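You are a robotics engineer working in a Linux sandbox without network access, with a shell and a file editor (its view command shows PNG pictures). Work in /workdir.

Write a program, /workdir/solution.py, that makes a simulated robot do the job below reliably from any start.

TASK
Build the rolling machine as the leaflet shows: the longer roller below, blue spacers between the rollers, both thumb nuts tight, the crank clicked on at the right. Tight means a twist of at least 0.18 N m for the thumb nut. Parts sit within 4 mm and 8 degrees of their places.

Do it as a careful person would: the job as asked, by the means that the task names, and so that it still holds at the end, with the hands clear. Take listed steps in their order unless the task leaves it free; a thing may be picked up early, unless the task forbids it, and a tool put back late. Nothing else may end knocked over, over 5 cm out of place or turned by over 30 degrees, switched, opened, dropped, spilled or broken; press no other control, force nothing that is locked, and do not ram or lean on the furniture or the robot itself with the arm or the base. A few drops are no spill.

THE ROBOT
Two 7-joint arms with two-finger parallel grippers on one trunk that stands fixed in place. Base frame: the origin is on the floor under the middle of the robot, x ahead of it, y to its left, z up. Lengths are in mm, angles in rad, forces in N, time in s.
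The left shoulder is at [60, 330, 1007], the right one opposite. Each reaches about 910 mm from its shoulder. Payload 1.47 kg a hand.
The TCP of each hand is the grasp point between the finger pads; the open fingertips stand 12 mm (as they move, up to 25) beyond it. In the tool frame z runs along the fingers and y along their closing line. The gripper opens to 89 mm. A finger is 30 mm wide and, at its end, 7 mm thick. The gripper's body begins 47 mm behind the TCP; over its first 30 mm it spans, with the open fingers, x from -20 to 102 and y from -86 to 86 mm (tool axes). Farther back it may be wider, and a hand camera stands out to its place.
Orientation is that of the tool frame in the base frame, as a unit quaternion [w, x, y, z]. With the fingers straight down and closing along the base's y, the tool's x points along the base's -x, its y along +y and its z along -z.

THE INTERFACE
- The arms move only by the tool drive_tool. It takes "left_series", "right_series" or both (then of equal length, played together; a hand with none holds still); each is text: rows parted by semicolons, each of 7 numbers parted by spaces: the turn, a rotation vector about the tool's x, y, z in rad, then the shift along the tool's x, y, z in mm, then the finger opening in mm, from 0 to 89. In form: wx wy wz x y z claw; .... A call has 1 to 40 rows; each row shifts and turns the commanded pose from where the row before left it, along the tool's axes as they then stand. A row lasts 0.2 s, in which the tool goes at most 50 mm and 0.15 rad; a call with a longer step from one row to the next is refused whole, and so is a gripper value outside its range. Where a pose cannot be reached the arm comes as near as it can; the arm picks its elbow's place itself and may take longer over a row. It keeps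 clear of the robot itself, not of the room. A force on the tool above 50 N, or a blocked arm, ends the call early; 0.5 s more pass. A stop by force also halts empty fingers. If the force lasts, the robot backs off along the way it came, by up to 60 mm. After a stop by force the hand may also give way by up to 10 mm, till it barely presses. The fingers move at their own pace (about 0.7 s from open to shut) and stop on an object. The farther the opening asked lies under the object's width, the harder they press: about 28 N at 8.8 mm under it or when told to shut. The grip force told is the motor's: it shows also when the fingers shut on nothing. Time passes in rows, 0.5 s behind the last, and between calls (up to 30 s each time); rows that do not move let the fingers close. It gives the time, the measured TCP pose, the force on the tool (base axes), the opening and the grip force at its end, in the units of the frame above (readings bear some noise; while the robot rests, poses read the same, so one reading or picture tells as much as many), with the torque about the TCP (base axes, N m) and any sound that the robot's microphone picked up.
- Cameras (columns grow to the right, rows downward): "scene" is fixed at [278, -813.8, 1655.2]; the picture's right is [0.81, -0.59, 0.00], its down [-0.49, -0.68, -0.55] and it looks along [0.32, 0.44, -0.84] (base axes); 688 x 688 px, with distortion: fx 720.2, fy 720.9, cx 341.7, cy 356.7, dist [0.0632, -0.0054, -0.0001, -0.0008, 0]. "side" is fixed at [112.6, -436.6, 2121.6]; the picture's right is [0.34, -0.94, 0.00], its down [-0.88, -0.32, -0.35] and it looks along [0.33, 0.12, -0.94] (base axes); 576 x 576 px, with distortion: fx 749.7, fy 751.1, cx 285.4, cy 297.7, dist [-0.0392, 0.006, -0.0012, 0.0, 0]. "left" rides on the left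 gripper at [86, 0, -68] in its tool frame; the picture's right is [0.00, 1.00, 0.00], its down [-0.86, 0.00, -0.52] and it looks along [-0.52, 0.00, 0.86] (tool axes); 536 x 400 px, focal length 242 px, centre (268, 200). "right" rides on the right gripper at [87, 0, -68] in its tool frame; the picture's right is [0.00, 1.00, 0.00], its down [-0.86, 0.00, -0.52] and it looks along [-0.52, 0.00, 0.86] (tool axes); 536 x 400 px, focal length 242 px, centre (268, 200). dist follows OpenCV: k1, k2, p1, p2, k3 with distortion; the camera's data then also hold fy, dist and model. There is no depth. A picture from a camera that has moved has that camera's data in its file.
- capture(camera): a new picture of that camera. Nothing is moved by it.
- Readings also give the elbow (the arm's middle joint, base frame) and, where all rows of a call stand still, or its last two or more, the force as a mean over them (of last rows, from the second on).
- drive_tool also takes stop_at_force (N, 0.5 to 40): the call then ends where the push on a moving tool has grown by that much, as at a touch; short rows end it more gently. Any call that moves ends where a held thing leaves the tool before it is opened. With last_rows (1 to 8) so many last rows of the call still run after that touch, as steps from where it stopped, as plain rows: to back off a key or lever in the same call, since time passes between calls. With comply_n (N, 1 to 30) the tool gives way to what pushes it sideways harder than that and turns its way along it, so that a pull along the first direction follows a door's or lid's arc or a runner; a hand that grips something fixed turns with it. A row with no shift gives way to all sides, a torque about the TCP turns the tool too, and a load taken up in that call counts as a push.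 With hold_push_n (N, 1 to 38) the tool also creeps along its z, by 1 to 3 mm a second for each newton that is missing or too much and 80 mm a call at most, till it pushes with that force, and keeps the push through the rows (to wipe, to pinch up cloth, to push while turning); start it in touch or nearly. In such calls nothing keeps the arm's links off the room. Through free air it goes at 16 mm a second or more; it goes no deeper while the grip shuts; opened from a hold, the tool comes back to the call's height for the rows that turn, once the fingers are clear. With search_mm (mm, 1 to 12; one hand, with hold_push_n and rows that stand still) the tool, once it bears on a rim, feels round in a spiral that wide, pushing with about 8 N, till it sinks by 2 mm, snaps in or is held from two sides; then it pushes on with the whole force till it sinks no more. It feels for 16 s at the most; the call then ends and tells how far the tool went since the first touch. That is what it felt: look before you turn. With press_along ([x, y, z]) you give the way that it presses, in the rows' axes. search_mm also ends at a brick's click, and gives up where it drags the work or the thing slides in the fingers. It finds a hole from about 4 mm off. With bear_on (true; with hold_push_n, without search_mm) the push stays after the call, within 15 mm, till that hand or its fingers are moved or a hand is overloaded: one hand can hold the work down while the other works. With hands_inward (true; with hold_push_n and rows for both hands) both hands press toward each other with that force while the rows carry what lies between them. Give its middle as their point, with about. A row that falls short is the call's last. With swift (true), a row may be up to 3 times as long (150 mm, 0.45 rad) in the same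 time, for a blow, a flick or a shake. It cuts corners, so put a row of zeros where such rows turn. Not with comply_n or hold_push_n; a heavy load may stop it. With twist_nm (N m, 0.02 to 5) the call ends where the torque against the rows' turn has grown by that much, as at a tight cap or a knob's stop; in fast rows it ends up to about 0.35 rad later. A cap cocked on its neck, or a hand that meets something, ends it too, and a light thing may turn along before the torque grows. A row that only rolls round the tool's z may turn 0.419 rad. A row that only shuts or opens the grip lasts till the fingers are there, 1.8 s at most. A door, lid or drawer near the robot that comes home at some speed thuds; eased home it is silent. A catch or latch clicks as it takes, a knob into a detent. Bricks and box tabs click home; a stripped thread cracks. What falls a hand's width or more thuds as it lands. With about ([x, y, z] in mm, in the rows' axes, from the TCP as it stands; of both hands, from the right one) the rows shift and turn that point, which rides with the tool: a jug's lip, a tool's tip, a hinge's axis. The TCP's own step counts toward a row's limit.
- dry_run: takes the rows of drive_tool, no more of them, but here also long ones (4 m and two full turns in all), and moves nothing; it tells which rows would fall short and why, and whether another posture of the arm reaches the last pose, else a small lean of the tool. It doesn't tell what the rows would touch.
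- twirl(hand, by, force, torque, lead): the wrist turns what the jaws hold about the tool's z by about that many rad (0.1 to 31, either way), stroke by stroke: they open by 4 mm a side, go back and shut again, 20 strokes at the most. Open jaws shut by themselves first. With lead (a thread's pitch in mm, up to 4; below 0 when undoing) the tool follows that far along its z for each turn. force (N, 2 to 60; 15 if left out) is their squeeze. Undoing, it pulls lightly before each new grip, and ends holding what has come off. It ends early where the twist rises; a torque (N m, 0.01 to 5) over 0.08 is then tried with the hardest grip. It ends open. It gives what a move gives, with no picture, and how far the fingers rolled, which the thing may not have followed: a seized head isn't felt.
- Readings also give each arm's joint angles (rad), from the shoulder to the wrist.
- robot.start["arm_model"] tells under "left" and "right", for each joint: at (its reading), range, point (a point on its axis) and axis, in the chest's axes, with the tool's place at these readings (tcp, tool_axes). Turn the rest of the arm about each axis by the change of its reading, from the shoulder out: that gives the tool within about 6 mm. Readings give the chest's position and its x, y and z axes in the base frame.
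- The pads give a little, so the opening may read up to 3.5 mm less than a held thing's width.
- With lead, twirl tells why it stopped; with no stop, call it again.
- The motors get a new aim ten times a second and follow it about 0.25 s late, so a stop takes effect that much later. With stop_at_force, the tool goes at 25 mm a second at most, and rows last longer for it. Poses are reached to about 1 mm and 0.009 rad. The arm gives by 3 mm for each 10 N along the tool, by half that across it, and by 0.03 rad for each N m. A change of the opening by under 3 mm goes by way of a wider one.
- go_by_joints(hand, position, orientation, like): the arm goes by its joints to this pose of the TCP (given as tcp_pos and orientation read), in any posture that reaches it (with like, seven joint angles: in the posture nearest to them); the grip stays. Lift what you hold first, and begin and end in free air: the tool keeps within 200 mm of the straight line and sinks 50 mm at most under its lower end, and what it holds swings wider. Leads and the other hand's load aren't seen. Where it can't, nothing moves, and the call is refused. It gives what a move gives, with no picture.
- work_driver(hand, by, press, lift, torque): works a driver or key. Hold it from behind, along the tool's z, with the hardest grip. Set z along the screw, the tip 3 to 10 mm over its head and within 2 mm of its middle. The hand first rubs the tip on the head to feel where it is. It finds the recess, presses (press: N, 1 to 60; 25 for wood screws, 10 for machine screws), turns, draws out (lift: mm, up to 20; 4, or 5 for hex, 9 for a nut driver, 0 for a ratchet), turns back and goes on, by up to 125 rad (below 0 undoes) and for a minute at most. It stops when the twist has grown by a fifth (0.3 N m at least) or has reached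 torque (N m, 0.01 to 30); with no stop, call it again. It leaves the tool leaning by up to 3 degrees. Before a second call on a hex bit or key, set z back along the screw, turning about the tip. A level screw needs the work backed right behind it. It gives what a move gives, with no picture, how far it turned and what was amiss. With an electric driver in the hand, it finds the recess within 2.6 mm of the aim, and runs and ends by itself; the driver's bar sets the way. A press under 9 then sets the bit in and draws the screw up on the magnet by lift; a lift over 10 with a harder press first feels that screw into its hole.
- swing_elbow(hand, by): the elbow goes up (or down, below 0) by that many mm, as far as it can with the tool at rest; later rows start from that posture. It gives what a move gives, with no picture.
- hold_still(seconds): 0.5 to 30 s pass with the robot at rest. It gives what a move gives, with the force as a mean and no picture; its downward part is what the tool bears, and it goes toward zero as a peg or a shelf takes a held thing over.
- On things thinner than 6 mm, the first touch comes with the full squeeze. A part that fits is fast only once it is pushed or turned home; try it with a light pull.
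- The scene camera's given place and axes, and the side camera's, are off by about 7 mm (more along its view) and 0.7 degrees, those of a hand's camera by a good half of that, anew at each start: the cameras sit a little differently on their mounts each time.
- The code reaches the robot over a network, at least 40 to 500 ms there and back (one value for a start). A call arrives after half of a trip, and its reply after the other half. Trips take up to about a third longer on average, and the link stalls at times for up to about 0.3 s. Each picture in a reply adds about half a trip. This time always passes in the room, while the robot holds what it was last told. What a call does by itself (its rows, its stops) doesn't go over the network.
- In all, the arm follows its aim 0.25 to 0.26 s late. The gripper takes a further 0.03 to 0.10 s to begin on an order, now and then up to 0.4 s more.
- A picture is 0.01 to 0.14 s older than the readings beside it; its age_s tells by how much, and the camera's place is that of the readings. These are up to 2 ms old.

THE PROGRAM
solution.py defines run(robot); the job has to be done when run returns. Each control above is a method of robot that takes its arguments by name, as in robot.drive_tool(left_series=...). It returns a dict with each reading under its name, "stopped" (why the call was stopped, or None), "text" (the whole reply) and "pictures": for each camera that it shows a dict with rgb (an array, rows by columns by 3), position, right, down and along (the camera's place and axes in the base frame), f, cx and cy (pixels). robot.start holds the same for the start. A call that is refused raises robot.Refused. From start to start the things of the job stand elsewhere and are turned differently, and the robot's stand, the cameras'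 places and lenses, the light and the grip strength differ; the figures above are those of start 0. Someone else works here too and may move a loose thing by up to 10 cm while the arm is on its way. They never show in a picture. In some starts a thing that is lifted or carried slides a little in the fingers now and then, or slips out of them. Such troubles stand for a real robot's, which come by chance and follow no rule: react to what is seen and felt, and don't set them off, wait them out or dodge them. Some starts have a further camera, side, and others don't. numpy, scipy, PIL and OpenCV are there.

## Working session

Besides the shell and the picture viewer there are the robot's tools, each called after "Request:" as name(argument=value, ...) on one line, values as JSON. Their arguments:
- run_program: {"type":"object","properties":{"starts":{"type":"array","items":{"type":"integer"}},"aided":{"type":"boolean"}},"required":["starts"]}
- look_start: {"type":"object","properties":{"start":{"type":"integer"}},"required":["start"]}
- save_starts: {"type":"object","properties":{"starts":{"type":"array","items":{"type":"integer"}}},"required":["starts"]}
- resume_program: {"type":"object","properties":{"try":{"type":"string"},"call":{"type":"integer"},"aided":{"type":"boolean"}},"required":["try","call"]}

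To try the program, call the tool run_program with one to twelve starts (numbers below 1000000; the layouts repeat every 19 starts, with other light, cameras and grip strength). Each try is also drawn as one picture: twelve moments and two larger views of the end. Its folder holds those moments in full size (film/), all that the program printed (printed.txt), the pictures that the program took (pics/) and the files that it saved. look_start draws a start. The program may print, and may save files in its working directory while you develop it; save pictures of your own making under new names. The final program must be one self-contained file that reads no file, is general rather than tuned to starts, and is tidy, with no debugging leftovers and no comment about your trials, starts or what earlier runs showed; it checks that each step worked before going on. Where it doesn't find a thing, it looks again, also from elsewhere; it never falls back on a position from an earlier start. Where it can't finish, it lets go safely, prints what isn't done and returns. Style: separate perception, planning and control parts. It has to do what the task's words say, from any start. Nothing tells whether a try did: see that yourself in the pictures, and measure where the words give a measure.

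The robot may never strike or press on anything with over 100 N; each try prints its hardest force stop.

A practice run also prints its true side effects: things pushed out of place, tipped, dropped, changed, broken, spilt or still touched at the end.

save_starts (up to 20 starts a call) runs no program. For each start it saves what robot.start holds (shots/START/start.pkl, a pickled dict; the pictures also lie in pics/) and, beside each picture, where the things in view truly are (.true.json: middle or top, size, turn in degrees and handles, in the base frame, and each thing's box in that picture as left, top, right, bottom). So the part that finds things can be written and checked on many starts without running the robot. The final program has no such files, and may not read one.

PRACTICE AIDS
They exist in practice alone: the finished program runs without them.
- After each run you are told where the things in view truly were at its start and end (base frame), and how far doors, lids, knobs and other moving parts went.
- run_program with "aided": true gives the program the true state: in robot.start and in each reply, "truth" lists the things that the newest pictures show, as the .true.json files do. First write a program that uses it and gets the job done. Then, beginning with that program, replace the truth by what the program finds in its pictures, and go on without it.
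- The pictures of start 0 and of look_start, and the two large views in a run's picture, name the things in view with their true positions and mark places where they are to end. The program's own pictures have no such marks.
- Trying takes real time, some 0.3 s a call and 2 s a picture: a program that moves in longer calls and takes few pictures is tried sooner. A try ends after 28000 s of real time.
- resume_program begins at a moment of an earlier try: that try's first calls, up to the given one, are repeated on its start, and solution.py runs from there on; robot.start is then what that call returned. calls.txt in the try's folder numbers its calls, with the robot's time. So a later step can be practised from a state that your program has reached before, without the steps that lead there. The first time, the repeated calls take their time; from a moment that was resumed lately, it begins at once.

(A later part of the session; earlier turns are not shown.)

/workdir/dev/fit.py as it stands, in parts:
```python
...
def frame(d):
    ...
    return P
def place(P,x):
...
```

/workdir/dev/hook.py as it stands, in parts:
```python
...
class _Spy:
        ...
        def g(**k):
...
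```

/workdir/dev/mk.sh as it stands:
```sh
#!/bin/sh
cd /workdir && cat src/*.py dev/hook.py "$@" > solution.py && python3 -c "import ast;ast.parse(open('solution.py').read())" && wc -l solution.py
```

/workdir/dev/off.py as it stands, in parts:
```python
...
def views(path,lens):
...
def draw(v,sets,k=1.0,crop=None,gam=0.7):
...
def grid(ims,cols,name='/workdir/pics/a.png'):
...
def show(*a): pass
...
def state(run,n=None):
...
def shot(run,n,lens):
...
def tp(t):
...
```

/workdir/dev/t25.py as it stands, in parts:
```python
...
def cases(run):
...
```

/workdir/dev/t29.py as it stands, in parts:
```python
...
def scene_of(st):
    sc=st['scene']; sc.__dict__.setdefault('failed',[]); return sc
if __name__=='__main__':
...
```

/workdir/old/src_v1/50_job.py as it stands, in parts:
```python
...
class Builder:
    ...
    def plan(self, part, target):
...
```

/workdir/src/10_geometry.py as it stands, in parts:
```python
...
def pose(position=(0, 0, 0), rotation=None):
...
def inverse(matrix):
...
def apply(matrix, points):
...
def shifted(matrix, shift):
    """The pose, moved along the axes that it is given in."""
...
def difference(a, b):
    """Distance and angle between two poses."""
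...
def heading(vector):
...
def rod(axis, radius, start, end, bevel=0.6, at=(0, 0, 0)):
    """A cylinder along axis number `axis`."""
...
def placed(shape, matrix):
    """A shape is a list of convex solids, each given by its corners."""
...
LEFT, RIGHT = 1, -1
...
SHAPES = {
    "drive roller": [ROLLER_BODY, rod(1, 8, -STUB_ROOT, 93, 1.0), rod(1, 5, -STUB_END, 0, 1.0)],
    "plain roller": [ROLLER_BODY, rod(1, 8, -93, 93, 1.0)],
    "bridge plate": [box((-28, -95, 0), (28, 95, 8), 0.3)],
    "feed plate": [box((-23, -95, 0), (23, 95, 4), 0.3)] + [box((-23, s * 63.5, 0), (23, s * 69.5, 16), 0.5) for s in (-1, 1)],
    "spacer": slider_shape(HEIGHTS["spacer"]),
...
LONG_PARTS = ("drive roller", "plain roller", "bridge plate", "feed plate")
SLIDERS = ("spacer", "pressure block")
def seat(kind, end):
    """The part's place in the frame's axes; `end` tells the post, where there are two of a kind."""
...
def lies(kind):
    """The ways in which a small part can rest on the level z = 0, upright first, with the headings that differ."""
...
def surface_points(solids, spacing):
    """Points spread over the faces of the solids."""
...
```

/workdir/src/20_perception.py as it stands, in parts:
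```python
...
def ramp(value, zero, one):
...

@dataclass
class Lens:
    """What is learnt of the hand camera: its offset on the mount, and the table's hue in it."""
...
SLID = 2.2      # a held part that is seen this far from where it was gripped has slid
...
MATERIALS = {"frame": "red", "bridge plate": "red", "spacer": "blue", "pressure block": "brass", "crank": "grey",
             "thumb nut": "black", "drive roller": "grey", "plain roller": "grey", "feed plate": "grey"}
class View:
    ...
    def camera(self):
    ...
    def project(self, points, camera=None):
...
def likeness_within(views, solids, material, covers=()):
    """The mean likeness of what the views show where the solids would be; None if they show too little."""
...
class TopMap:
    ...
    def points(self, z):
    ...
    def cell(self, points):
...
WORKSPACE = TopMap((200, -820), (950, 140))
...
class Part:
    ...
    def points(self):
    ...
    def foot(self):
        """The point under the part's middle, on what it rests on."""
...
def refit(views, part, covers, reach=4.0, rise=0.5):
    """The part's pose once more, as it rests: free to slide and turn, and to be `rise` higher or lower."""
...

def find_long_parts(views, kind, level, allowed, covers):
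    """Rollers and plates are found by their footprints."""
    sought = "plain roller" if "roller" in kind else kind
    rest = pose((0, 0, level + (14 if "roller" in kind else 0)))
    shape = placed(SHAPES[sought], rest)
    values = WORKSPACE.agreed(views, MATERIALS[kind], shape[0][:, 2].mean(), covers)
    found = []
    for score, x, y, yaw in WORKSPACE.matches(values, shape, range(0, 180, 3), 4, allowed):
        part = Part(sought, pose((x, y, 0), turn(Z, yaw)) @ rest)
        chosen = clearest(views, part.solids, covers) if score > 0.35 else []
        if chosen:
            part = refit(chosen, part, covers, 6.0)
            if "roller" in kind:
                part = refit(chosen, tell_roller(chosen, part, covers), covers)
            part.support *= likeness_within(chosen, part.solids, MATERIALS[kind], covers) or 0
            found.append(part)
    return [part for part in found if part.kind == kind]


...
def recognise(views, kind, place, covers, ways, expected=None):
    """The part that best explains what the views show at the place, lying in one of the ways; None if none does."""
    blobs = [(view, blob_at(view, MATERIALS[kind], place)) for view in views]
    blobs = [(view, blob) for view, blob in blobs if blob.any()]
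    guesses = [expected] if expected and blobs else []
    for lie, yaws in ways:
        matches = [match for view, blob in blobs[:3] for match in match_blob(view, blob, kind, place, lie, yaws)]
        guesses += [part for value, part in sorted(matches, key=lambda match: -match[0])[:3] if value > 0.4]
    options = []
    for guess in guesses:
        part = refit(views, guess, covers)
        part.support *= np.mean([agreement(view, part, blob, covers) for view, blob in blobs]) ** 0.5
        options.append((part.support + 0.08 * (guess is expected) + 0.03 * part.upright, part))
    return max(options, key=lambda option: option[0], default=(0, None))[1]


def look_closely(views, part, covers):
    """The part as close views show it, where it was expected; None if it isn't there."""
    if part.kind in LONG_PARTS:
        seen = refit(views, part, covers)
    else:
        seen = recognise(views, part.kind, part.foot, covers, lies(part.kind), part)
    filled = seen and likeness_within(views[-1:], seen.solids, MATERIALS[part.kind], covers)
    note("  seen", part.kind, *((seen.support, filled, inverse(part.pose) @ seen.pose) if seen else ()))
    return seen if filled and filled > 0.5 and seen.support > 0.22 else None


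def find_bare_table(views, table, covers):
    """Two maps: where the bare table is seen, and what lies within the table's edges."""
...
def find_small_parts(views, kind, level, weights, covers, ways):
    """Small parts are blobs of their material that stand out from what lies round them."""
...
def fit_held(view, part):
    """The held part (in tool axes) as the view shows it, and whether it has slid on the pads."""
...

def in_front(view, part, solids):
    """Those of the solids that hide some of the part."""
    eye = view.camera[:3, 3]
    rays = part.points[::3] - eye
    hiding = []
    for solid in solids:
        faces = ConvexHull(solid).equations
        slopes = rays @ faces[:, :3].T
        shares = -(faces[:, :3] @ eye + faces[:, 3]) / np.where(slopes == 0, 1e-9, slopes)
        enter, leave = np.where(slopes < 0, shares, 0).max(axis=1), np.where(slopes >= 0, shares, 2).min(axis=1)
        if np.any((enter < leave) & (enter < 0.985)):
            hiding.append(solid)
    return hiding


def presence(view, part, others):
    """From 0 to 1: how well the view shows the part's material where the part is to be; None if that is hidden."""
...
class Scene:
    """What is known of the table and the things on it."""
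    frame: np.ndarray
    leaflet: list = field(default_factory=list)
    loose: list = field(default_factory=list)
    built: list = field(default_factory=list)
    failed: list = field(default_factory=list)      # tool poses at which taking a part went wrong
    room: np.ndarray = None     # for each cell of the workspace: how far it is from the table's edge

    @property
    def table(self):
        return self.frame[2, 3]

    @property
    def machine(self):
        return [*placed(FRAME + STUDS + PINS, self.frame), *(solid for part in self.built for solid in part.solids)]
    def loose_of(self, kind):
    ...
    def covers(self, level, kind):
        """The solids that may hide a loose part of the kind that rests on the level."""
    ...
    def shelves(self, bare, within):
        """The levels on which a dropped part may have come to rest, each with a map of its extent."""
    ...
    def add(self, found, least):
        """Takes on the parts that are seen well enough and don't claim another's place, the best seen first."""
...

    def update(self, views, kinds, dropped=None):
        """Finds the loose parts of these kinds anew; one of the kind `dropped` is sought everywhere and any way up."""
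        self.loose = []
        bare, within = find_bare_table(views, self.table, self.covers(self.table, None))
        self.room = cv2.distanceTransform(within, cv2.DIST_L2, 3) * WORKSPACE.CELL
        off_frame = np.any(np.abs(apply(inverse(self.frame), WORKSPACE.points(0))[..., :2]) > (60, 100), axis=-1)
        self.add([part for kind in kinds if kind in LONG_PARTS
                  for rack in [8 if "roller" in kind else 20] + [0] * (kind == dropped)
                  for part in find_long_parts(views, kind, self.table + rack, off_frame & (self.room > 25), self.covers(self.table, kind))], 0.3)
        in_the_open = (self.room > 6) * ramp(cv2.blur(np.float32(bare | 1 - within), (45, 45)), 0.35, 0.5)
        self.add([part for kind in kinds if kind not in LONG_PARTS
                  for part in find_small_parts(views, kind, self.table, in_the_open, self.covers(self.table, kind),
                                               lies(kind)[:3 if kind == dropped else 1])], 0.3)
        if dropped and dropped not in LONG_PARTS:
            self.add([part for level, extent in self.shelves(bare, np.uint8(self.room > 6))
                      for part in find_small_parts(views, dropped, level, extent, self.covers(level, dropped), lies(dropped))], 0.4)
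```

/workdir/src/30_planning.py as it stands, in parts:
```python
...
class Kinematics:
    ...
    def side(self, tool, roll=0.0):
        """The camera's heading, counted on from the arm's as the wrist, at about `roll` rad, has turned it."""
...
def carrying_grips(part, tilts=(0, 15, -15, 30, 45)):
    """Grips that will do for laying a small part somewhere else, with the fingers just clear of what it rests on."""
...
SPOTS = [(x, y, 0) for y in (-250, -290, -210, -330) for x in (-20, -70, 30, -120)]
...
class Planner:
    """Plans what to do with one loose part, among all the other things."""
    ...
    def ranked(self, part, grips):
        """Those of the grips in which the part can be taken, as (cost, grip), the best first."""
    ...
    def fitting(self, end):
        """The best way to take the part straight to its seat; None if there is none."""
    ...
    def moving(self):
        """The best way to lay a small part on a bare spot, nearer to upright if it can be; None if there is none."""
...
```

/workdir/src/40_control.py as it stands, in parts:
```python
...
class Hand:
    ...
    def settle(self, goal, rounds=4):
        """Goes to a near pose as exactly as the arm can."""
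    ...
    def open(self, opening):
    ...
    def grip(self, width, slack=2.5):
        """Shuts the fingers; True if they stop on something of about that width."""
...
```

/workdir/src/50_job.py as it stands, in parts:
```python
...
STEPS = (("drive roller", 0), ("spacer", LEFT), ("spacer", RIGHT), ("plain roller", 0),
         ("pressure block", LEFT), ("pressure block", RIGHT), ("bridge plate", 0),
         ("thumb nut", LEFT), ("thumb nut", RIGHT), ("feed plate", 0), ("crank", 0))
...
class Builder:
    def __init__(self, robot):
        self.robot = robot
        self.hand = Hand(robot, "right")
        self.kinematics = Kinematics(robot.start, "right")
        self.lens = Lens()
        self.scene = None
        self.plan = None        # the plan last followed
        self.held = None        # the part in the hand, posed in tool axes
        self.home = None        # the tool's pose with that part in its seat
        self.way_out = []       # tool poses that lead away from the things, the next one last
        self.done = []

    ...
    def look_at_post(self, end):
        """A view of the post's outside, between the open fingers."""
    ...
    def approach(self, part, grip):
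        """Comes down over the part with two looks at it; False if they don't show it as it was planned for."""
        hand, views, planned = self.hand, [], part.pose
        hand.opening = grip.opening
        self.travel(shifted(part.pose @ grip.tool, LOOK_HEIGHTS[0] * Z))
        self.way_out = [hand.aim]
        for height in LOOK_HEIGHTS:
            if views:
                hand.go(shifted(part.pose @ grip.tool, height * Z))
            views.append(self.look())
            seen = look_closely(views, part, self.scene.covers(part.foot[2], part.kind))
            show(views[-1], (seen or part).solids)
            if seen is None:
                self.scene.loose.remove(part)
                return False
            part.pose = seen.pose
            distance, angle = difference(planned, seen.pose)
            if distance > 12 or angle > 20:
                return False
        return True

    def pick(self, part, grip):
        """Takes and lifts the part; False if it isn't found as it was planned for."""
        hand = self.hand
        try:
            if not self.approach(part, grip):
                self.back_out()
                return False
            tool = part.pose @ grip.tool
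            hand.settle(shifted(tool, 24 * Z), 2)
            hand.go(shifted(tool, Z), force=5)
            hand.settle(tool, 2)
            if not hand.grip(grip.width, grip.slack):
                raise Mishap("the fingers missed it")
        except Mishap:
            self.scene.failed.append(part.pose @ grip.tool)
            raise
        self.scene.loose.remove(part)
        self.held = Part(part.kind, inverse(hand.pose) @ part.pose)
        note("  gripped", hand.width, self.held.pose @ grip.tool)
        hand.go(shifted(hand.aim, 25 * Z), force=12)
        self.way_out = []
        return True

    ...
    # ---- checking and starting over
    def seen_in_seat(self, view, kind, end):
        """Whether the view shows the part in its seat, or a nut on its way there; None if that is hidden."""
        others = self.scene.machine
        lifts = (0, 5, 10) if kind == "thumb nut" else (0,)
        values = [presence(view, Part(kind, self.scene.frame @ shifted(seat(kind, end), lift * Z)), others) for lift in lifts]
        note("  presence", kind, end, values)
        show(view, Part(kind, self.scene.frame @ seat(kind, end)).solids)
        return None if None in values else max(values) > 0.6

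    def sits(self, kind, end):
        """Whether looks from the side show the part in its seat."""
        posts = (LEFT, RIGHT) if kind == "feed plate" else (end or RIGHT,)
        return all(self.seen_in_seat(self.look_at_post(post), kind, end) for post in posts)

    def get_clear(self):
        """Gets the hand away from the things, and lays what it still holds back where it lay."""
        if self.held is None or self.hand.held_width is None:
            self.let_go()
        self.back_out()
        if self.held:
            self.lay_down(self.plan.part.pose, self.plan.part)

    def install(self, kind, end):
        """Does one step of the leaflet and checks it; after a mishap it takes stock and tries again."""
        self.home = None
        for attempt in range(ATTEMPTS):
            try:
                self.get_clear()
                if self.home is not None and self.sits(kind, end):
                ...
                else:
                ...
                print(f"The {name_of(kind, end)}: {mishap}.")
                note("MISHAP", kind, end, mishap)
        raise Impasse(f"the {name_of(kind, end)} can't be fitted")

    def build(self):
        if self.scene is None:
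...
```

```bash
cd /workdir && python3 - <<'EOF'
p='/workdir/src/20_perception.py'; s=open(p).read()
s=s.replace('''lies(dropped))], 0.4)''','''lies(dropped))],
                     0.2 if dropped in SLIDERS else 0.36)''')
open(p,'w').write(s)
EOF
cd dev && cat > t34.py <<'EOF'
# close looks, in-hand flags and presence offline
from t29 import *
import t25,re,off
logs=[]
def note(*a): logs.append(a)
off.note=note
for run in sys.argv[1:]:
    st=state(run); lens=st['lens']; L=open(f'/workdir/runs/{run}/log.txt').read().split('\n'); out=[]; pres=[]; t0=time.time()
    for i,l in enumerate(L):
        if l.startswith('MARK'): sc=scene_of(state(run,int(l.split()[1])))
        if 'SHOT' in l: sh=int(l.split()[-1])
        m=re.match(r'  seen (\D+) \d',l)
        if m and m[1] not in LONG_PARTS:
            v=shot(run,sh,lens); views=[v]
            if '  seen' in L[i-4]: views=[shot(run,sh-1,lens),v]
            c=[t for t in v.truth if {'gap spacer':'spacer'}.get(t['name'],t['name'])==m[1]]
            if not c: continue
            t=min(c,key=lambda t:np.linalg.norm(np.array(t['centre'])[:2]-v.tool[:2,3]))
            if t['tilt']>5: t=dict(t); out.append('TILTED')
            n,P=tp(t); part=Part(n,shifted(P,(1,-1,0))); cov=sc.covers(740,n)
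            a=look_closely(views,part,cov); b=recognise(views,n,part.foot,cov,lies(n)[1:])
            out.append(f'{n[:2]} '+(f'{a.support:.2f}'+('' if a.upright else ' LIE') +(' OFF' if difference(a.pose,P)[0]>3 or difference(a.pose,P)[1]>8 else '') if a else 'NONE')+(f'/{b.support:.2f}' if b else ''))
        m=re.match(r'  presence (\D+) (-?\d)',l)
        if m:
            v=shot(run,sh,lens); post=int(m[2]); k=len(sc.built); built=sc.built+[Part(STEPS[k][0],sc.frame@seat(*STEPS[k]))]
            nxt=[s for s in STEPS[k+1:] if s[1]==post or s[1]==0 and (post==RIGHT or s[0]=='feed plate')][:2]
            mach=Scene(sc.frame,built=built).machine
            for s in nxt:
                vals=[presence(v,Part(s[0],sc.frame@shifted(seat(*s),z*Z)),mach) for z in ((0,5,10) if 'nut' in s[0] else (0,))]
                if None in vals or max(vals)>0.35: pres.append((STEPS[k][0][:6],s[0][:6],s[1],None if None in vals else round(max(vals),2)))
    logs.clear(); fl=[]
    for kind,sh,held in t25.cases(run):
        hold,slid=fit_held(shot(run,sh,lens),Part(kind,held)); a=logs[-1]; fl.append('%s %.1f'%(kind[:2],a[4])+('/%.1f'%a[7] if a[5]>a[2]+.1 else '')+(' SLID' if slid else ''))
    print(run,round(time.time()-t0),' | '.join(out)); print('    empty',pres); print('    held',' | '.join(fl),flush=True)
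EOF
(python3 t34.py $(cd ../runs; ls -d 011_* | head -6) > /tmp/a.txt 2>&1 & python3 t34.py $(cd ../runs; ls -d 011_* | tail -6) > /tmp/b.txt 2>&1; wait; cat /tmp/a.txt /tmp/b.txt)
```

```text
011_start10 16 sp 0.92/0.80 | sp 0.94/0.78 | sp 0.88/0.76 | sp 0.89/0.78 | sp 0.93/0.76 | sp 0.92/0.79
    empty [('drive ', 'plain ', 0, 0.68)]
    held dr 1.7 | sp 0.4
011_start11 41 sp 0.94/0.85 | sp 0.96/0.84 | sp 0.95/0.78 | sp 0.94/0.79 | pr 0.73 OFF/0.66 | pr 0.78/0.74 | pr 0.76/0.67 | pr 0.86/0.66 | th 0.60/0.52 | th 0.52/0.43 | th 0.65/0.54 | th 0.56/0.44 | cr 0.63/0.19 | cr 0.55/0.19 | cr 0.66 | cr 0.61/0.19
    empty [('drive ', 'plain ', 0, 0.65), ('spacer', 'plain ', 0, 0.66)]
    held dr 0.6 | sp 0.6 | sp 0.6 | pl 0.4 | pr 0.4 | pr 0.6 | br 0.1 | th 0.4 | th 0.7 | fe 0.1 | cr 0.3/1.1
011_start12 44 sp 0.91/0.76 | sp 0.94/0.70 | sp 0.88/0.77 | sp 0.93/0.82 | pr 0.87/0.72 | pr 0.89/0.77 | pr 0.68/0.60 | pr 0.62/0.55 | th 0.57/0.48 | th 0.51/0.42 | th 0.52/0.45 | th 0.43/0.36 | cr 0.50/0.19 | cr 0.41/0.20 | cr 0.62/0.19 | cr 0.59/0.19
    empty [('drive ', 'plain ', 0, 0.67), ('spacer', 'plain ', 0, 0.66), ('plain ', 'bridge', 0, 0.47), ('pressu', 'bridge', 0, 0.47)]
    held dr 0.7 | sp 0.4/0.3 | sp 0.0 | pl 0.5 | pr 1.1 | pr 0.7 | br 0.8 | th 0.5 | th 0.1 | fe 1.2 | cr 0.8
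011_start13 43 sp 0.89/0.82 | sp 0.85/0.79 | sp 0.91/0.72 | sp 0.94/0.73 | pr 0.74/0.69 | pr 0.85/0.74 | pr 0.89/0.71 | pr 0.90/0.76 | th 0.59/0.46 | th 0.51/0.40 | th 0.55/0.35 | th 0.52/0.46 | cr 0.41/0.21 | cr 0.39/0.19 | cr 0.62 | cr 0.57/0.18
    empty [('drive ', 'plain ', 0, 0.79), ('spacer', 'plain ', 0, 0.81)]
    held dr 0.6 | sp 0.6 | sp 0.2 | pl 1.5 | pr 0.1 | pr 0.9 | br 0.3 | th 0.8 | th 0.3 | fe 1.4 | cr 0.1
011_start14 46 sp 0.89/0.78 | sp 0.91/0.77 | sp 0.92/0.78 | sp 0.95/0.81 | pr 0.68/0.40 | pr 0.67/0.61 | pr 0.87/0.77 | pr 0.90/0.78 | pr 0.67/0.58 | pr 0.70/0.59 | th 0.56/0.48 | th 0.50/0.43 | th 0.59/0.42 | th 0.52/0.44 | cr 0.42/0.13 | cr 0.36/0.13 | cr 0.64 | cr 0.55/0.20
    empty [('drive ', 'plain ', 0, 0.88), ('spacer', 'plain ', 0, 0.86), ('plain ', 'bridge', 0, 0.36)]
    held dr 0.2 | sp 0.5 | sp 1.1 | pl 0.2 | pr 0.0 | pr 1.6 | br 1.3 | th 0.4 | th 0.6 | fe 1.2 | cr 0.4
011_start15 39 sp 0.92/0.76 | sp 0.93/0.79 | sp 0.92/0.79 | sp 0.90/0.73 | sp 0.94/0.87 | sp 0.94/0.86 | pr 0.72/0.65 | pr 0.74/0.60 | pr 0.64/0.60 | pr 0.56/0.61 | pr 0.68 OFF/0.57 | pr 0.66/0.63 | pr 0.65/0.61 | pr 0.66/0.64 | th 0.64/0.55 | th 0.56/0.47 | th 0.70/0.57 | th 0.66/0.50 | th NONE | th NONE
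    empty [('drive ', 'plain ', 0, 0.67), ('spacer', 'plain ', 0, 0.68)]
    held dr 1.1 | sp 0.2 | sp 0.6 | pl 1.4 | pr 0.0 | pr 0.1/0.0 | br 0.4 | th 0.0
011_start16 20 sp 0.92/0.88 | sp 0.93/0.84 | sp 0.94/0.90 | sp 0.94/0.80 | TILTED | sp 0.96 LIE OFF/0.96 | TILTED | sp 0.90 LIE OFF/0.90 | TILTED | sp 0.95 LIE OFF/0.95 | TILTED | sp 0.92 LIE OFF/0.92
    empty [('drive ', 'plain ', 0, 0.85)]
    held dr 1.0
011_start17 25 sp 0.95/0.82 | sp 0.96/0.79 | sp 0.97/0.78 | sp 0.55/0.31 | sp 0.93/0.75 | sp 0.95/0.75 | pr 0.65/0.62 | pr 0.66/0.52 | pr 0.69/0.65 | pr 0.71/0.56
    empty [('drive ', 'plain ', 0, 0.67), ('spacer', 'plain ', 0, 0.68), ('plain ', 'bridge', 0, 0.38)]
    held dr 0.2 | sp 1.6 | sp 0.6 | pl 0.5 | pr 0.3
011_start18 46 sp 0.95/0.87 | sp 0.93/0.73 | sp 0.92/0.89 | sp 0.92/0.82 | pr 0.75/0.62 | pr 0.79/0.75 | pr 0.74/0.63 | pr 0.79/0.68 | th 0.63/0.53 | th 0.56/0.48 | th 0.59/0.48 | th 0.53/0.44 | cr 0.47/0.23 | cr 0.45/0.17 | cr 0.65 | cr 0.66
    empty [('drive ', 'plain ', 0, 0.67), ('spacer', 'plain ', 0, 0.7)]
    held dr 0.9 | sp 1.6/1.8 | sp 0.9/1.2 | pl 1.0 | pr 1.7 | pr 0.4 | br 0.7 | th 0.5 | th 0.4 | fe 0.4 | cr 0.2
011_start7 26 sp 0.94/0.86 | sp 0.91/0.82 | sp 0.91/0.82 | sp 0.94/0.79 | sp 0.94/0.85 | sp 0.91/0.73 | sp 0.93/0.85 | sp 0.94/0.77 | sp 0.94/0.78 | sp 0.92/0.71
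    empty [('drive ', 'plain ', 0, 0.66)]
    held dr 0.2 | sp 0.2
011_start8 36 sp 0.87/0.73 | sp 0.92/0.73 | sp 0.93/0.85 | sp 0.88/0.85 | pr 0.77/0.64 | pr 0.80/0.70 | pr 0.93/0.80 | pr 0.94/0.79 | th 0.55/0.39 | th 0.47/0.37 | th 0.56/0.45 | th 0.54/0.41 | cr 0.61 | cr 0.53/0.20
    empty [('drive ', 'plain ', 0, 0.64), ('spacer', 'plain ', 0, 0.64)]
    held dr 0.4 | sp 0.6 | sp 0.3 | pl 0.3 | pr 0.3 | pr 0.3 | br 0.1 | th 0.5 | th 0.1 | fe 0.4 | cr 0.2
011_start9 39 sp 0.94/0.76 | sp 0.92/0.79 | sp 0.96/0.83 | sp 0.95/0.74 | pr 0.89/0.69 | pr 0.87/0.69 | pr 0.82/0.59 | pr 0.83/0.73 | th 0.55/0.38 | th 0.50/0.42 | th 0.60/0.50 | th 0.52/0.43 | cr 0.45/0.20 | cr 0.36/0.22 | cr 0.64 | cr 0.56/0.19
    empty [('drive ', 'plain ', 0, 0.65), ('spacer', 'plain ', 0, 0.66)]
    held dr 0.9 | sp 0.1 | sp 0.0 | pl 0.6 | pr 1.1 | pr 0.4 | br 0.5 | th 1.3 | th 0.4 | fe 0.2 | cr 0.3
```

```bash
cd /workdir && python3 - <<'EOF'
p='/workdir/src/20_perception.py'; s=open(p).read()
s=s.replace("options.append((part.support + 0.08 * (guess is expected) + 0.03 * part.upright, part))","options.append((part.support + 0.03 * (guess is expected), part))")
s=s.replace('''def look_closely(views, part, covers):
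    """The part as close views show it, where it was expected; None if it isn't there."""
    if part.kind in LONG_PARTS:
        seen = refit(views, part, covers)
    else:
        seen = recognise(views, part.kind, part.foot, covers, lies(part.kind), part)
    filled = seen and likeness_within(views[-1:], seen.solids, MATERIALS[part.kind], covers)
    note("  seen", part.kind, *((seen.support, filled, inverse(part.pose) @ seen.pose) if seen else ()))
    return seen if filled and filled > 0.5 and seen.support > 0.22 else None


''','')
a=s.index('def in_front('); b=s.index('@dataclass\nclass Scene')
s=s[:a]+'''def in_front(view, solids, others):
    """Those of the other solids that hide some of the solids."""
    eye = view.camera[:3, 3]
    rays = surface_points(solids, 5.0) - eye
    hiding = []
    for other in others:
        faces = ConvexHull(other).equations
        slopes = rays @ faces[:, :3].T
        shares = -(faces[:, :3] @ eye + faces[:, 3]) / np.where(slopes == 0, 1e-9, slopes)
        enter, leave = np.where(slopes < 0, shares, 0).max(axis=1), np.where(slopes >= 0, shares, 2).min(axis=1)
        if np.any((enter < leave) & (enter < 0.985)):
            hiding.append(other)
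    return hiding


def presence(view, kind, place, others):
    """From 0 to 1: how well the view shows the part's material at the place; a roller is told by its right end."""
    solids = placed([rod(1, 6, -93, -91)] if "roller" in kind else SHAPES[kind], place)
    return likeness_within([view], solids, MATERIALS[kind], in_front(view, solids, others)) or 0.0


'''+s[b:]
s=s.replace('''    room: np.ndarray = None ''','''    tumbled: set = field(default_factory=set)       # kinds of which a part may lie anywhere and any way up
    room: np.ndarray = None ''')
a=s.index('    def update(self, views')
s=s[:a]+'''    def ways_to_lie(self, kind):
        return lies(kind) if kind in self.tumbled else lies(kind)[:1]

    def update(self, views, kinds, missed=None):
        """Finds the loose parts of these kinds anew; one of the kind `missed` is also sought in unusual places."""
        self.loose, table = [], self.table
        bare, within = find_bare_table(views, table, self.covers(table, None))
        self.room = cv2.distanceTransform(within, cv2.DIST_L2, 3) * WORKSPACE.CELL
        off_frame = np.any(np.abs(apply(inverse(self.frame), WORKSPACE.points(0))[..., :2]) > (60, 100), axis=-1)
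        in_the_open = (self.room > 6) * ramp(cv2.blur(np.float32(bare | 1 - within), (45, 45)), 0.35, 0.5)

        def find(kind, level, weights):
            if kind in LONG_PARTS:
                return find_long_parts(views, kind, level, off_frame & (self.room > 25), self.covers(level, kind))
            return find_small_parts(views, kind, level, weights, self.covers(level, kind), self.ways_to_lie(kind))

        found = [part for kind in kinds if kind in LONG_PARTS for part in find(kind, table + RACK_LEVELS[kind], None)]
        self.add(found + (find(missed, table, None) if missed in LONG_PARTS else []), 0.3)
        self.add([part for kind in kinds if kind not in LONG_PARTS for part in find(kind, table, in_the_open)], 0.3)
        if missed and missed not in LONG_PARTS:
            found = [part for shelf in self.shelves(bare, np.uint8(self.room > 6)) for part in find(missed, *shelf)]
            self.add(found, 0.2 if missed in SLIDERS else 0.36)

    def look_closely(self, views, part):
        """The loose part as close views show it, where it was expected; None if it isn't there."""
        covers = self.covers(part.foot[2], part.kind)
        if part.kind in self.tumbled and part.kind not in LONG_PARTS:
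            seen = recognise(views, part.kind, part.foot, covers, lies(part.kind), part)
        else:
            seen = refit(views, part, covers)
        filled = seen and likeness_within(views[-1:], seen.solids, MATERIALS[part.kind], covers)
        note("  seen", part.kind, *((seen.support, filled, inverse(part.pose) @ seen.pose) if seen else ()))
        return seen if filled and filled > 0.5 and seen.support > 0.22 else None


'''
s=s.replace('''def find_long_parts(views''','''RACK_LEVELS = {"drive roller": 8, "plain roller": 8, "bridge plate": 20, "feed plate": 20}


def find_long_parts(views''')
open(p,'w').write(s)

p='/workdir/src/50_job.py'; s=open(p).read()
s=s.replace("seen = look_closely(views, part, self.scene.covers(part.foot[2], part.kind))","seen = self.scene.look_closely(views, part)")
a=s.index('    def seen_in_seat('); b=s.index('    def get_clear(')
s=s[:a]+'''    def sits(self, kind, end):
        """Whether looks from the side show the part in its seat, or a nut on its way there."""
        places = [self.scene.frame @ shifted(seat(kind, end), lift * Z) for lift in ((0, 5, 10) if kind == "thumb nut" else (0,))]
        for post in (LEFT, RIGHT) if kind == "feed plate" else (end or RIGHT,):
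            view = self.look_at_post(post)
            value = max(presence(view, kind, place, self.scene.machine) for place in places)
            note("  presence", kind, post, value)
            show(view, placed(SHAPES[kind], places[0]))
            if value < 0.6:
                return False
        return True

'''+s[b:]
s=s.replace('''            hand.settle(tool, 2)
            if not hand.grip(''','''            hand.settle(tool, 2)
            self.handled = True
            if not hand.grip(''')
s=s.replace('''        self.way_out = []       #''','''        self.handled = False    # whether the fingers have shut on a part in this step
        self.way_out = []       #''')
s=s.replace('''        self.home = None
        for attempt''','''        self.home, self.handled = None, False
        for attempt''')
s=s.replace('''                note("MISHAP", kind, end, mishap)
''','''                note("MISHAP", kind, end, mishap)
                if self.handled:
                    self.scene.tumbled.add(kind)
''')
open(p,'w').write(s)
EOF
cd dev && sed -i "s/sc.__dict__.setdefault('failed',\[\]);/sc.__dict__.setdefault('failed',[]); sc.__dict__.setdefault('tumbled',set());/" t29.py && cat > t35.py <<'EOF'
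from t29 import *
import re
for run in sys.argv[1:]:
    st=state(run); lens=st['lens']; L=open(f'/workdir/runs/{run}/log.txt').read().split('\n'); pres=[]; full=[]
    for i,l in enumerate(L):
        if l.startswith('MARK'): sc=scene_of(state(run,int(l.split()[1])))
        if 'SHOT' in l: sh=int(l.split()[-1])
        m=re.match(r'  presence (\D+) (-?\d)',l)
        if m:
            v=shot(run,sh,lens); post=int(m[2]); k=len(sc.built); built=sc.built+[Part(STEPS[k][0],sc.frame@seat(*STEPS[k]))]
            val=lambda s,mach:max(presence(v,s[0],sc.frame@shifted(seat(*s),z*Z),mach) for z in ((0,5,10) if 'nut' in s[0] else (0,)))
            full.append('%s %.2f'%(STEPS[k][0][:2],val(STEPS[k],sc.machine)))
            nxt=[s for s in STEPS[k+1:] if s[1]==post or s[1]==0 and (post==RIGHT or s[0]=='feed plate')][:1]
            pres+=['%s %.2f'%(s[0][:2],val(s,Scene(sc.frame,built=built).machine)) for s in nxt]
    print(run[4:],'full',' '.join(full)); print('       empty',' '.join(pres),flush=True)
EOF
python3 t35.py $(cd ../runs; ls -d 011_*)
```

```text
start10 full dr 0.97 sp 0.94
       empty sp 0.00 pr 0.00
start11 full dr 0.97 sp 0.88 sp 0.91 pl 0.49 pr 0.90 pr 0.84 br 0.98 th 0.83 th 0.85 fe 0.98 fe 0.98 cr 0.83
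       empty sp 0.00 pr 0.00 pl 0.13 pr 0.04 th 0.20 br 0.30 th 0.01 fe 0.07 fe 0.11 cr 0.19
start12 full dr 0.99 sp 0.91 sp 0.88 pl 0.23 pr 0.93 pr 0.88 br 0.96 th 0.82 th 0.86 fe 0.97 fe 0.97 cr 0.84
       empty sp 0.00 pr 0.00 pl 0.13 pr 0.06 th 0.21 br 0.47 th 0.01 fe 0.06 fe 0.12 cr 0.19
start13 full dr 0.97 sp 0.92 sp 0.91 pl 0.21 pr 0.91 pr 0.88 br 0.98 th 0.89 th 0.90 fe 0.94 fe 0.98 cr 0.85
       empty sp 0.00 pr 0.00 pl 0.06 pr 0.08 th 0.18 br 0.29 th 0.01 fe 0.07 fe 0.10 cr 0.19
start14 full dr 0.95 sp 0.89 sp 0.94 pl 0.35 pr 0.91 pr 0.90 br 0.98 th 0.88 th 0.87 fe 0.98 fe 0.97 cr 0.89
       empty sp 0.00 pr 0.00 pl 0.08 pr 0.05 th 0.31 br 0.33 th 0.02 fe 0.05 fe 0.12 cr 0.23
start15 full dr 1.00 sp 0.90 sp 0.78 pl 0.33 pr 0.94 pr 0.67 br 0.91 th 0.87
       empty sp 0.00 pr 0.00 pl 0.03 pr 0.00 th 0.21 br 0.31 th 0.01 fe 0.06
start16 full dr 0.99 sp 0.00
       empty sp 0.00 pr 0.00
start17 full dr 0.97 sp 0.92 sp 0.90 pl 0.14 pr 0.90
       empty sp 0.00 pr 0.00 pl 0.12 pr 0.10 th 0.16
start18 full dr 0.99 sp 0.89 sp 0.95 pl 0.32 pr 0.90 pr 0.70 br 0.96 th 0.88 th 0.86 fe 0.97 fe 0.97 cr 0.82
       empty sp 0.00 pr 0.00 pl 0.07 pr 0.09 th 0.27 br 0.30 th 0.01 fe 0.07 fe 0.13 cr 0.18
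start7 full dr 0.93 sp 0.91
       empty sp 0.00 pr 0.00
start8 full dr 1.00 sp 0.90 sp 0.91 pl 0.28 pr 0.93 pr 0.87 br 0.98 th 0.87 th 0.88 fe 0.95 fe 0.97 cr 0.85
       empty sp 0.00 pr 0.00 pl 0.12 pr 0.00 th 0.18 br 0.32 th 0.01 fe 0.05 fe 0.12 cr 0.17
start9 full dr 0.99 sp 0.92 sp 0.93 pl 0.34 pr 0.91 pr 0.88 br 0.98 th 0.89 th 0.87 fe 0.95 fe 0.98 cr 0.87
       empty sp 0.00 pr 0.00 pl 0.13 pr 0.06 th 0.27 br 0.30 th 0.02 fe 0.05 fe 0.11 cr 0.22
```

```bash
cd /workdir/dev && cat > t36.py <<'EOF'
from t29 import *
import re
ims=[]
for run in sys.argv[1:]:
    st=state(run); lens=st['lens']; sc=st['scene']; L=open(f'/workdir/runs/{run}/log.txt').read().split('\n')
    for i,l in enumerate(L):
        if 'SHOT' in l: sh=int(l.split()[-1])
        m=re.match(r'  presence (\D+) (-?\d)',l)
        if m and m[2]=='-1' and m[1] in('spacer','plain roller','pressure block'):
            v=shot(run,sh,lens); P=sc.frame@seat('plain roller',0); ims.append(draw(v,[(placed([rod(1,6,-93,-91)],P),[])],2.4,(v.project(apply(P,(0,-80,0))),80)))
grid(ims,3)
EOF
python3 t36.py 011_start11 011_start13
```

```text
(no output)
```

View /workdir/pics/a.png

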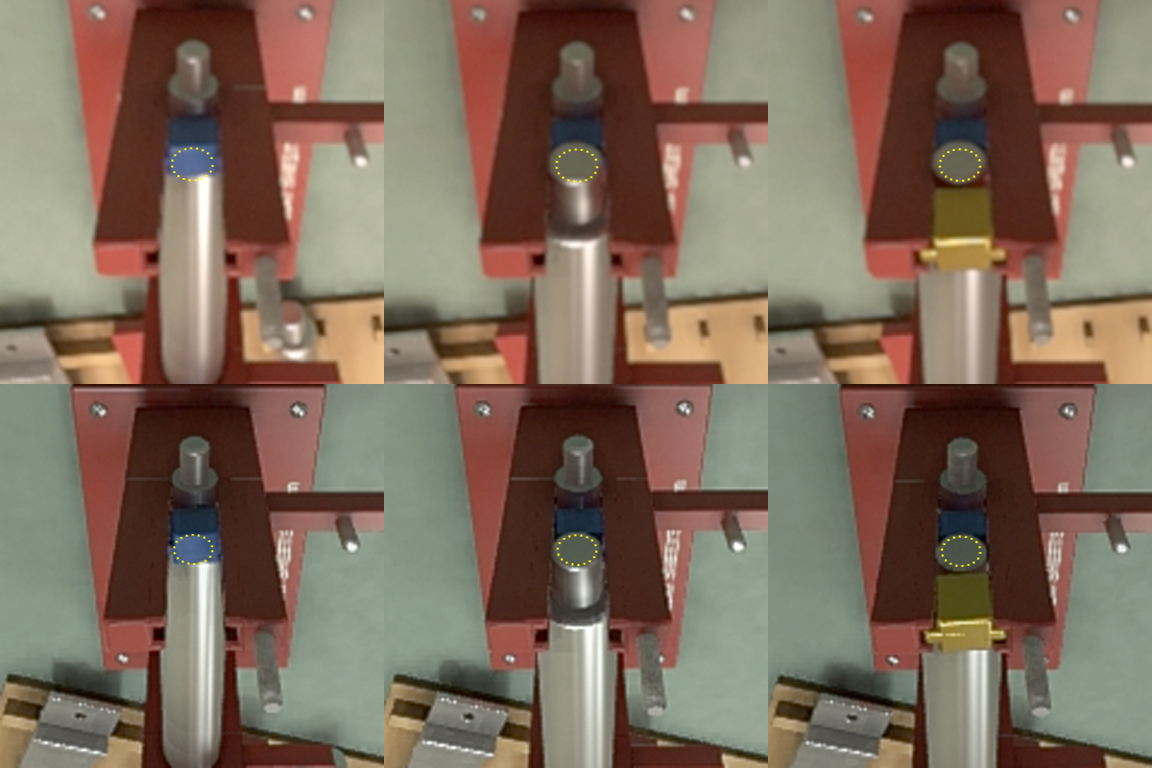

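```bash
cd /workdir && python3 - <<'EOF'
p='/workdir/src/20_perception.py'; s=open(p).read()
a=s.index('def presence('); b=s.index('@dataclass\nclass Scene')
s=s[:a]+'''def presence(view, kind, place, others):
    """From 0 to 1: how well a view of the post's outside shows the part at the place."""
    solids = placed(SHAPES[kind], place)
    value = likeness_within([view], solids, MATERIALS[kind], in_front(view, solids, others)) or 0.0
    if kind == "plain roller":      # the roller below looks the same, but doesn't hide the spacer's top
        value *= 1 - (likeness_within([view], placed([rod(1, 6, -93, -91)], place), "blue") or 0.0)
    return value


'''+s[b:]
open(p,'w').write(s)
EOF
cd dev && python3 t35.py 011_start11 011_start13 011_start17 && cat > t37.py <<'EOF'
from t29 import *
for run in sys.argv[1:]:
    st=state(run,min(int(f.split('state')[-1][:-4]) for f in glob.glob(f'/workdir/runs/{run}/state*.pkl'))); sc=scene_of(st); kin=st['kinematics']; out=[]; t0=time.time()
    for kind,end in STEPS:
        ps=sc.loose_of(kind)
        if not ps: out.append('NONE '+kind); sc.built.append(Part(kind,sc.frame@seat(kind,end))); continue
        p=ps[0]; pl=Planner(kin,sc,p); plan=pl.fitting(end)
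        if plan is None:
            mv=pl.moving()
            out.append(f'{kind[:5]}: MOVE '+('NONE' if mv is None else f'c{mv.grip.cost:.1f} w{mv.grip.width}'))
            if mv: sc.loose.remove(p); p=mv.rest; sc.loose.append(p); plan=Planner(kin,sc,p).fitting(end); out[-1]+=' ok' if plan else ' THEN NONE'
        else:
            t=sc.frame@plan.target@plan.grip.tool
            out.append(f'{kind[:2]} {(kin.side(t)):.0f}'+(f' c{plan.grip.cost:.1f}' if 'plate' in kind else ''))
        sc.loose.remove(p); sc.built.append(Part(kind,sc.frame@seat(kind,end)))
    print(run[4:],' | '.join(out),round(time.time()-t0,1),flush=True)
EOF
(python3 t37.py $(cd ../runs; ls -d 011_*) > /tmp/a.txt 2>&1 & python3 t37.py 009_start0 009_start1 009_start2 009_start3 009_start4 009_start5 009_start6 > /tmp/b.txt 2>&1; wait; cat /tmp/a.txt /tmp/b.txt)
```

```text
start11 full dr 0.96 sp 0.88 sp 0.91 pl 0.97 pr 0.90 pr 0.84 br 0.98 th 0.83 th 0.85 fe 0.98 fe 0.98 cr 0.83
       empty sp 0.00 pr 0.00 pl 0.07 pr 0.04 th 0.20 br 0.30 th 0.01 fe 0.07 fe 0.11 cr 0.19
start13 full dr 0.97 sp 0.92 sp 0.91 pl 0.99 pr 0.91 pr 0.88 br 0.98 th 0.89 th 0.90 fe 0.94 fe 0.98 cr 0.85
       empty sp 0.00 pr 0.00 pl 0.05 pr 0.08 th 0.18 br 0.29 th 0.01 fe 0.07 fe 0.10 cr 0.19
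start17 full dr 0.96 sp 0.92 sp 0.90 pl 0.96 pr 0.90
       empty sp 0.00 pr 0.00 pl 0.07 pr 0.10 th 0.16
start10 dr -90 | sp 0 | sp 0 | pl -90 | pr 0 | pr 0 | br -90 c0.0 | th 0 | th 0 | fe 0 c0.0 | cr -90 6.0
start11 dr 90 | sp 0 | sp 0 | pl 90 | pr 0 | pr 0 | br 90 c0.0 | th 0 | th 0 | fe 0 c0.0 | crank: MOVE c0.0 w22 ok 13.5
start12 dr 90 | sp -0 | sp -0 | pl 90 | pr -0 | pr -0 | br 90 c0.0 | th -0 | th -0 | fe -0 c0.0 | crank: MOVE c0.0 w22 ok 13.3
start13 dr 90 | sp 0 | sp 0 | pl 90 | pr 0 | pr 0 | br 90 c0.0 | th 30 | th 0 | fe 0 c0.0 | crank: MOVE c0.0 w22 ok 13.9
start14 dr 90 | sp -0 | sp -0 | pl 90 | press: MOVE c2.0 w24 ok | press: MOVE c0.0 w24 ok | br 90 c0.0 | th -0 | th -0 | fe -0 c0.0 | crank: MOVE c0.0 w22 ok 32.9
start15 dr 90 | sp 0 | sp 0 | pl 90 | pr 0 | pr 0 | br 90 c0.0 | th 30 | th 0 | fe 0 c0.0 | crank: MOVE c0.0 w22 ok 11.7
start16 dr 90 | sp 0 | sp 0 | pl 90 | pr 0 | pr 0 | br 90 c0.0 | th 30 | th 0 | fe 0 c0.0 | crank: MOVE c1.0 w22 ok 11.7
start17 dr 90 | sp -0 | sp -0 | pl 90 | pr -0 | pr -0 | br 90 c0.0 | th -0 | th -0 | fe -0 c0.0 | crank: MOVE c0.0 w22 ok 10.4
start18 dr 90 | sp -0 | sp -0 | pl 90 | pr -0 | pr -0 | br 90 c0.0 | th 30 | th -0 | fe -0 c0.0 | crank: MOVE c0.0 w22 ok 13.1
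start7 dr 90 | sp 0 | space: MOVE c0.0 w24 ok | pl 90 | pr 0 | pr 0 | br 90 c0.0 | th 30 | th 0 | fe 0 c0.0 | cr -90 11.1
start8 dr 90 | sp 0 | sp 0 | pl 90 | pr 0 | pr 0 | br 90 c0.0 | th 30 | th 0 | fe 0 c0.0 | cr -90 3.5
start9 dr 90 | sp 0 | sp 0 | pl 90 | pr 0 | pr 0 | br 90 c0.0 | th 30 | th 0 | fe 0 c0.0 | crank: MOVE c0.0 w22 ok 11.3
start0 dr 90 | sp 0 | sp 0 | pl 90 | pr 0 | pr 0 | br 90 c0.0 | th 0 | th 0 | fe 0 c0.0 | crank: MOVE NONE 11.2
start1 dr 90 | sp 0 | sp 0 | pl 90 | pr 0 | pr 0 | br 90 c0.0 | th 0 | th 0 | fe 0 c0.0 | crank: MOVE NONE 8.9
start2 dr 90 | sp 0 | space: MOVE c0.0 w24 ok | pl 90 | pr 0 | pr 0 | br 90 c0.0 | th 30 | th 0 | fe 0 c0.0 | crank: MOVE c1.5 w16 ok 26.8
start3 dr 90 | sp 0 | sp 0 | pl 90 | pr 0 | pr 0 | br 90 c0.0 | th 0 | th 0 | fe 0 c0.0 | crank: MOVE c0.0 w22 ok 16.2
start4 dr 90 | sp -0 | sp -0 | pl 90 | pr -0 | pr -0 | br 90 c1.0 | th 30 | th -0 | fe -0 c1.0 | crank: MOVE NONE 9.6
start5 dr 90 | sp -0 | sp -0 | pl 90 | pr -0 | pr -0 | br 90 c0.0 | th -0 | th -0 | fe -0 c0.0 | cr -90 3.8
start6 dr 90 | sp -0 | sp -0 | pl 90 | pr -0 | press: MOVE c0.0 w24 ok | br 90 c0.0 | th 30 | th -0 | fe -0 c0.0 | cr -90 12.1
```

```bash
cd /workdir/dev && cat > t38.py <<'EOF'
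from t29 import *
for run in sys.argv[1:]:
    st=state(run,min(int(f.split('state')[-1][:-4]) for f in glob.glob(f'/workdir/runs/{run}/state*.pkl'))); sc=scene_of(st); kin=st['kinematics']
    sc.built=[Part(k,sc.frame@seat(k,e)) for k,e in STEPS[:-1]]; sc.loose=sc.loose_of('crank'); p=sc.loose[0]
    pl=Planner(kin,sc,p); G=carrying_grips(p); R=pl.ranked(p,G)
    print(run,p.pose[:3,3],heading(p.pose[:,0]),len(G),len(R),[(round(c,1),g.width,round(kin.side(p.pose@g.tool)),round(np.degrees(np.arcsin((p.pose@g.tool)[2,0])))) for c,g in R[:6]], sc.frame[:3,3])
    spots = apply(sc.frame, SPOTS); print(sc.room[WORKSPACE.cell(spots)])
EOF
python3 t38.py 009_start0 009_start1 009_start4
```

```text
009_start0 [ 783.68 -582.26  740.33] 133.5601483853897 83 24 [(np.float64(1.0), 22, -16, 15), (np.float64(1.3), 22, -46, 15), (np.float64(1.8), 22, 134, -15), (np.float64(2.5), 16, -16, 15), (np.float64(2.5), 22, -46, 30), (np.float64(2.8), 16, -46, 15)] [ 609.33 -298.61  740.61]
[32.86 16.94 29.8  38.02 27.89  8.22 35.85 55.46  0.   11.21 44.76 35.53 54.2  45.08 55.39 57.3 ]
009_start1 [ 632.37 -568.    739.69] 139.12656252225904 83 68 [(np.float64(0.1), 22, -41, 0), (np.float64(0.8), 22, 139, 0), (np.float64(1.1), 22, -11, -15), (np.float64(1.1), 22, -41, -15), (np.float64(1.2), 22, -11, 15), (np.float64(1.2), 22, -41, 15)] [ 611.1  -299.45  740.26]
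[ 9.3  43.93 15.6  39.67 35.6   5.73 15.86 43.17 25.41 21.01 44.9  18.85 49.22 15.28 54.88 45.4 ]
009_start4 [ 780.99 -444.79  740.23] -97.01801758651516 83 25 [(np.float64(1.7), 22, -67, 15), (np.float64(1.9), 22, 113, -15), (np.float64(2.4), 22, 53, 15), (np.float64(2.6), 16, -7, 15), (np.float64(2.6), 22, -127, -15), (np.float64(2.7), 16, -37, 15)] [ 659.62 -249.12  740.46]
[34.77 26.56 13.37 12.29 24.83 13.95 11.21 44.83 25.98 13.69 51.57 33.37 39.35  4.65 49.41 43.42]
```

```bash
cd /workdir && dev/mk.sh
```

```text
1726 solution.py
```

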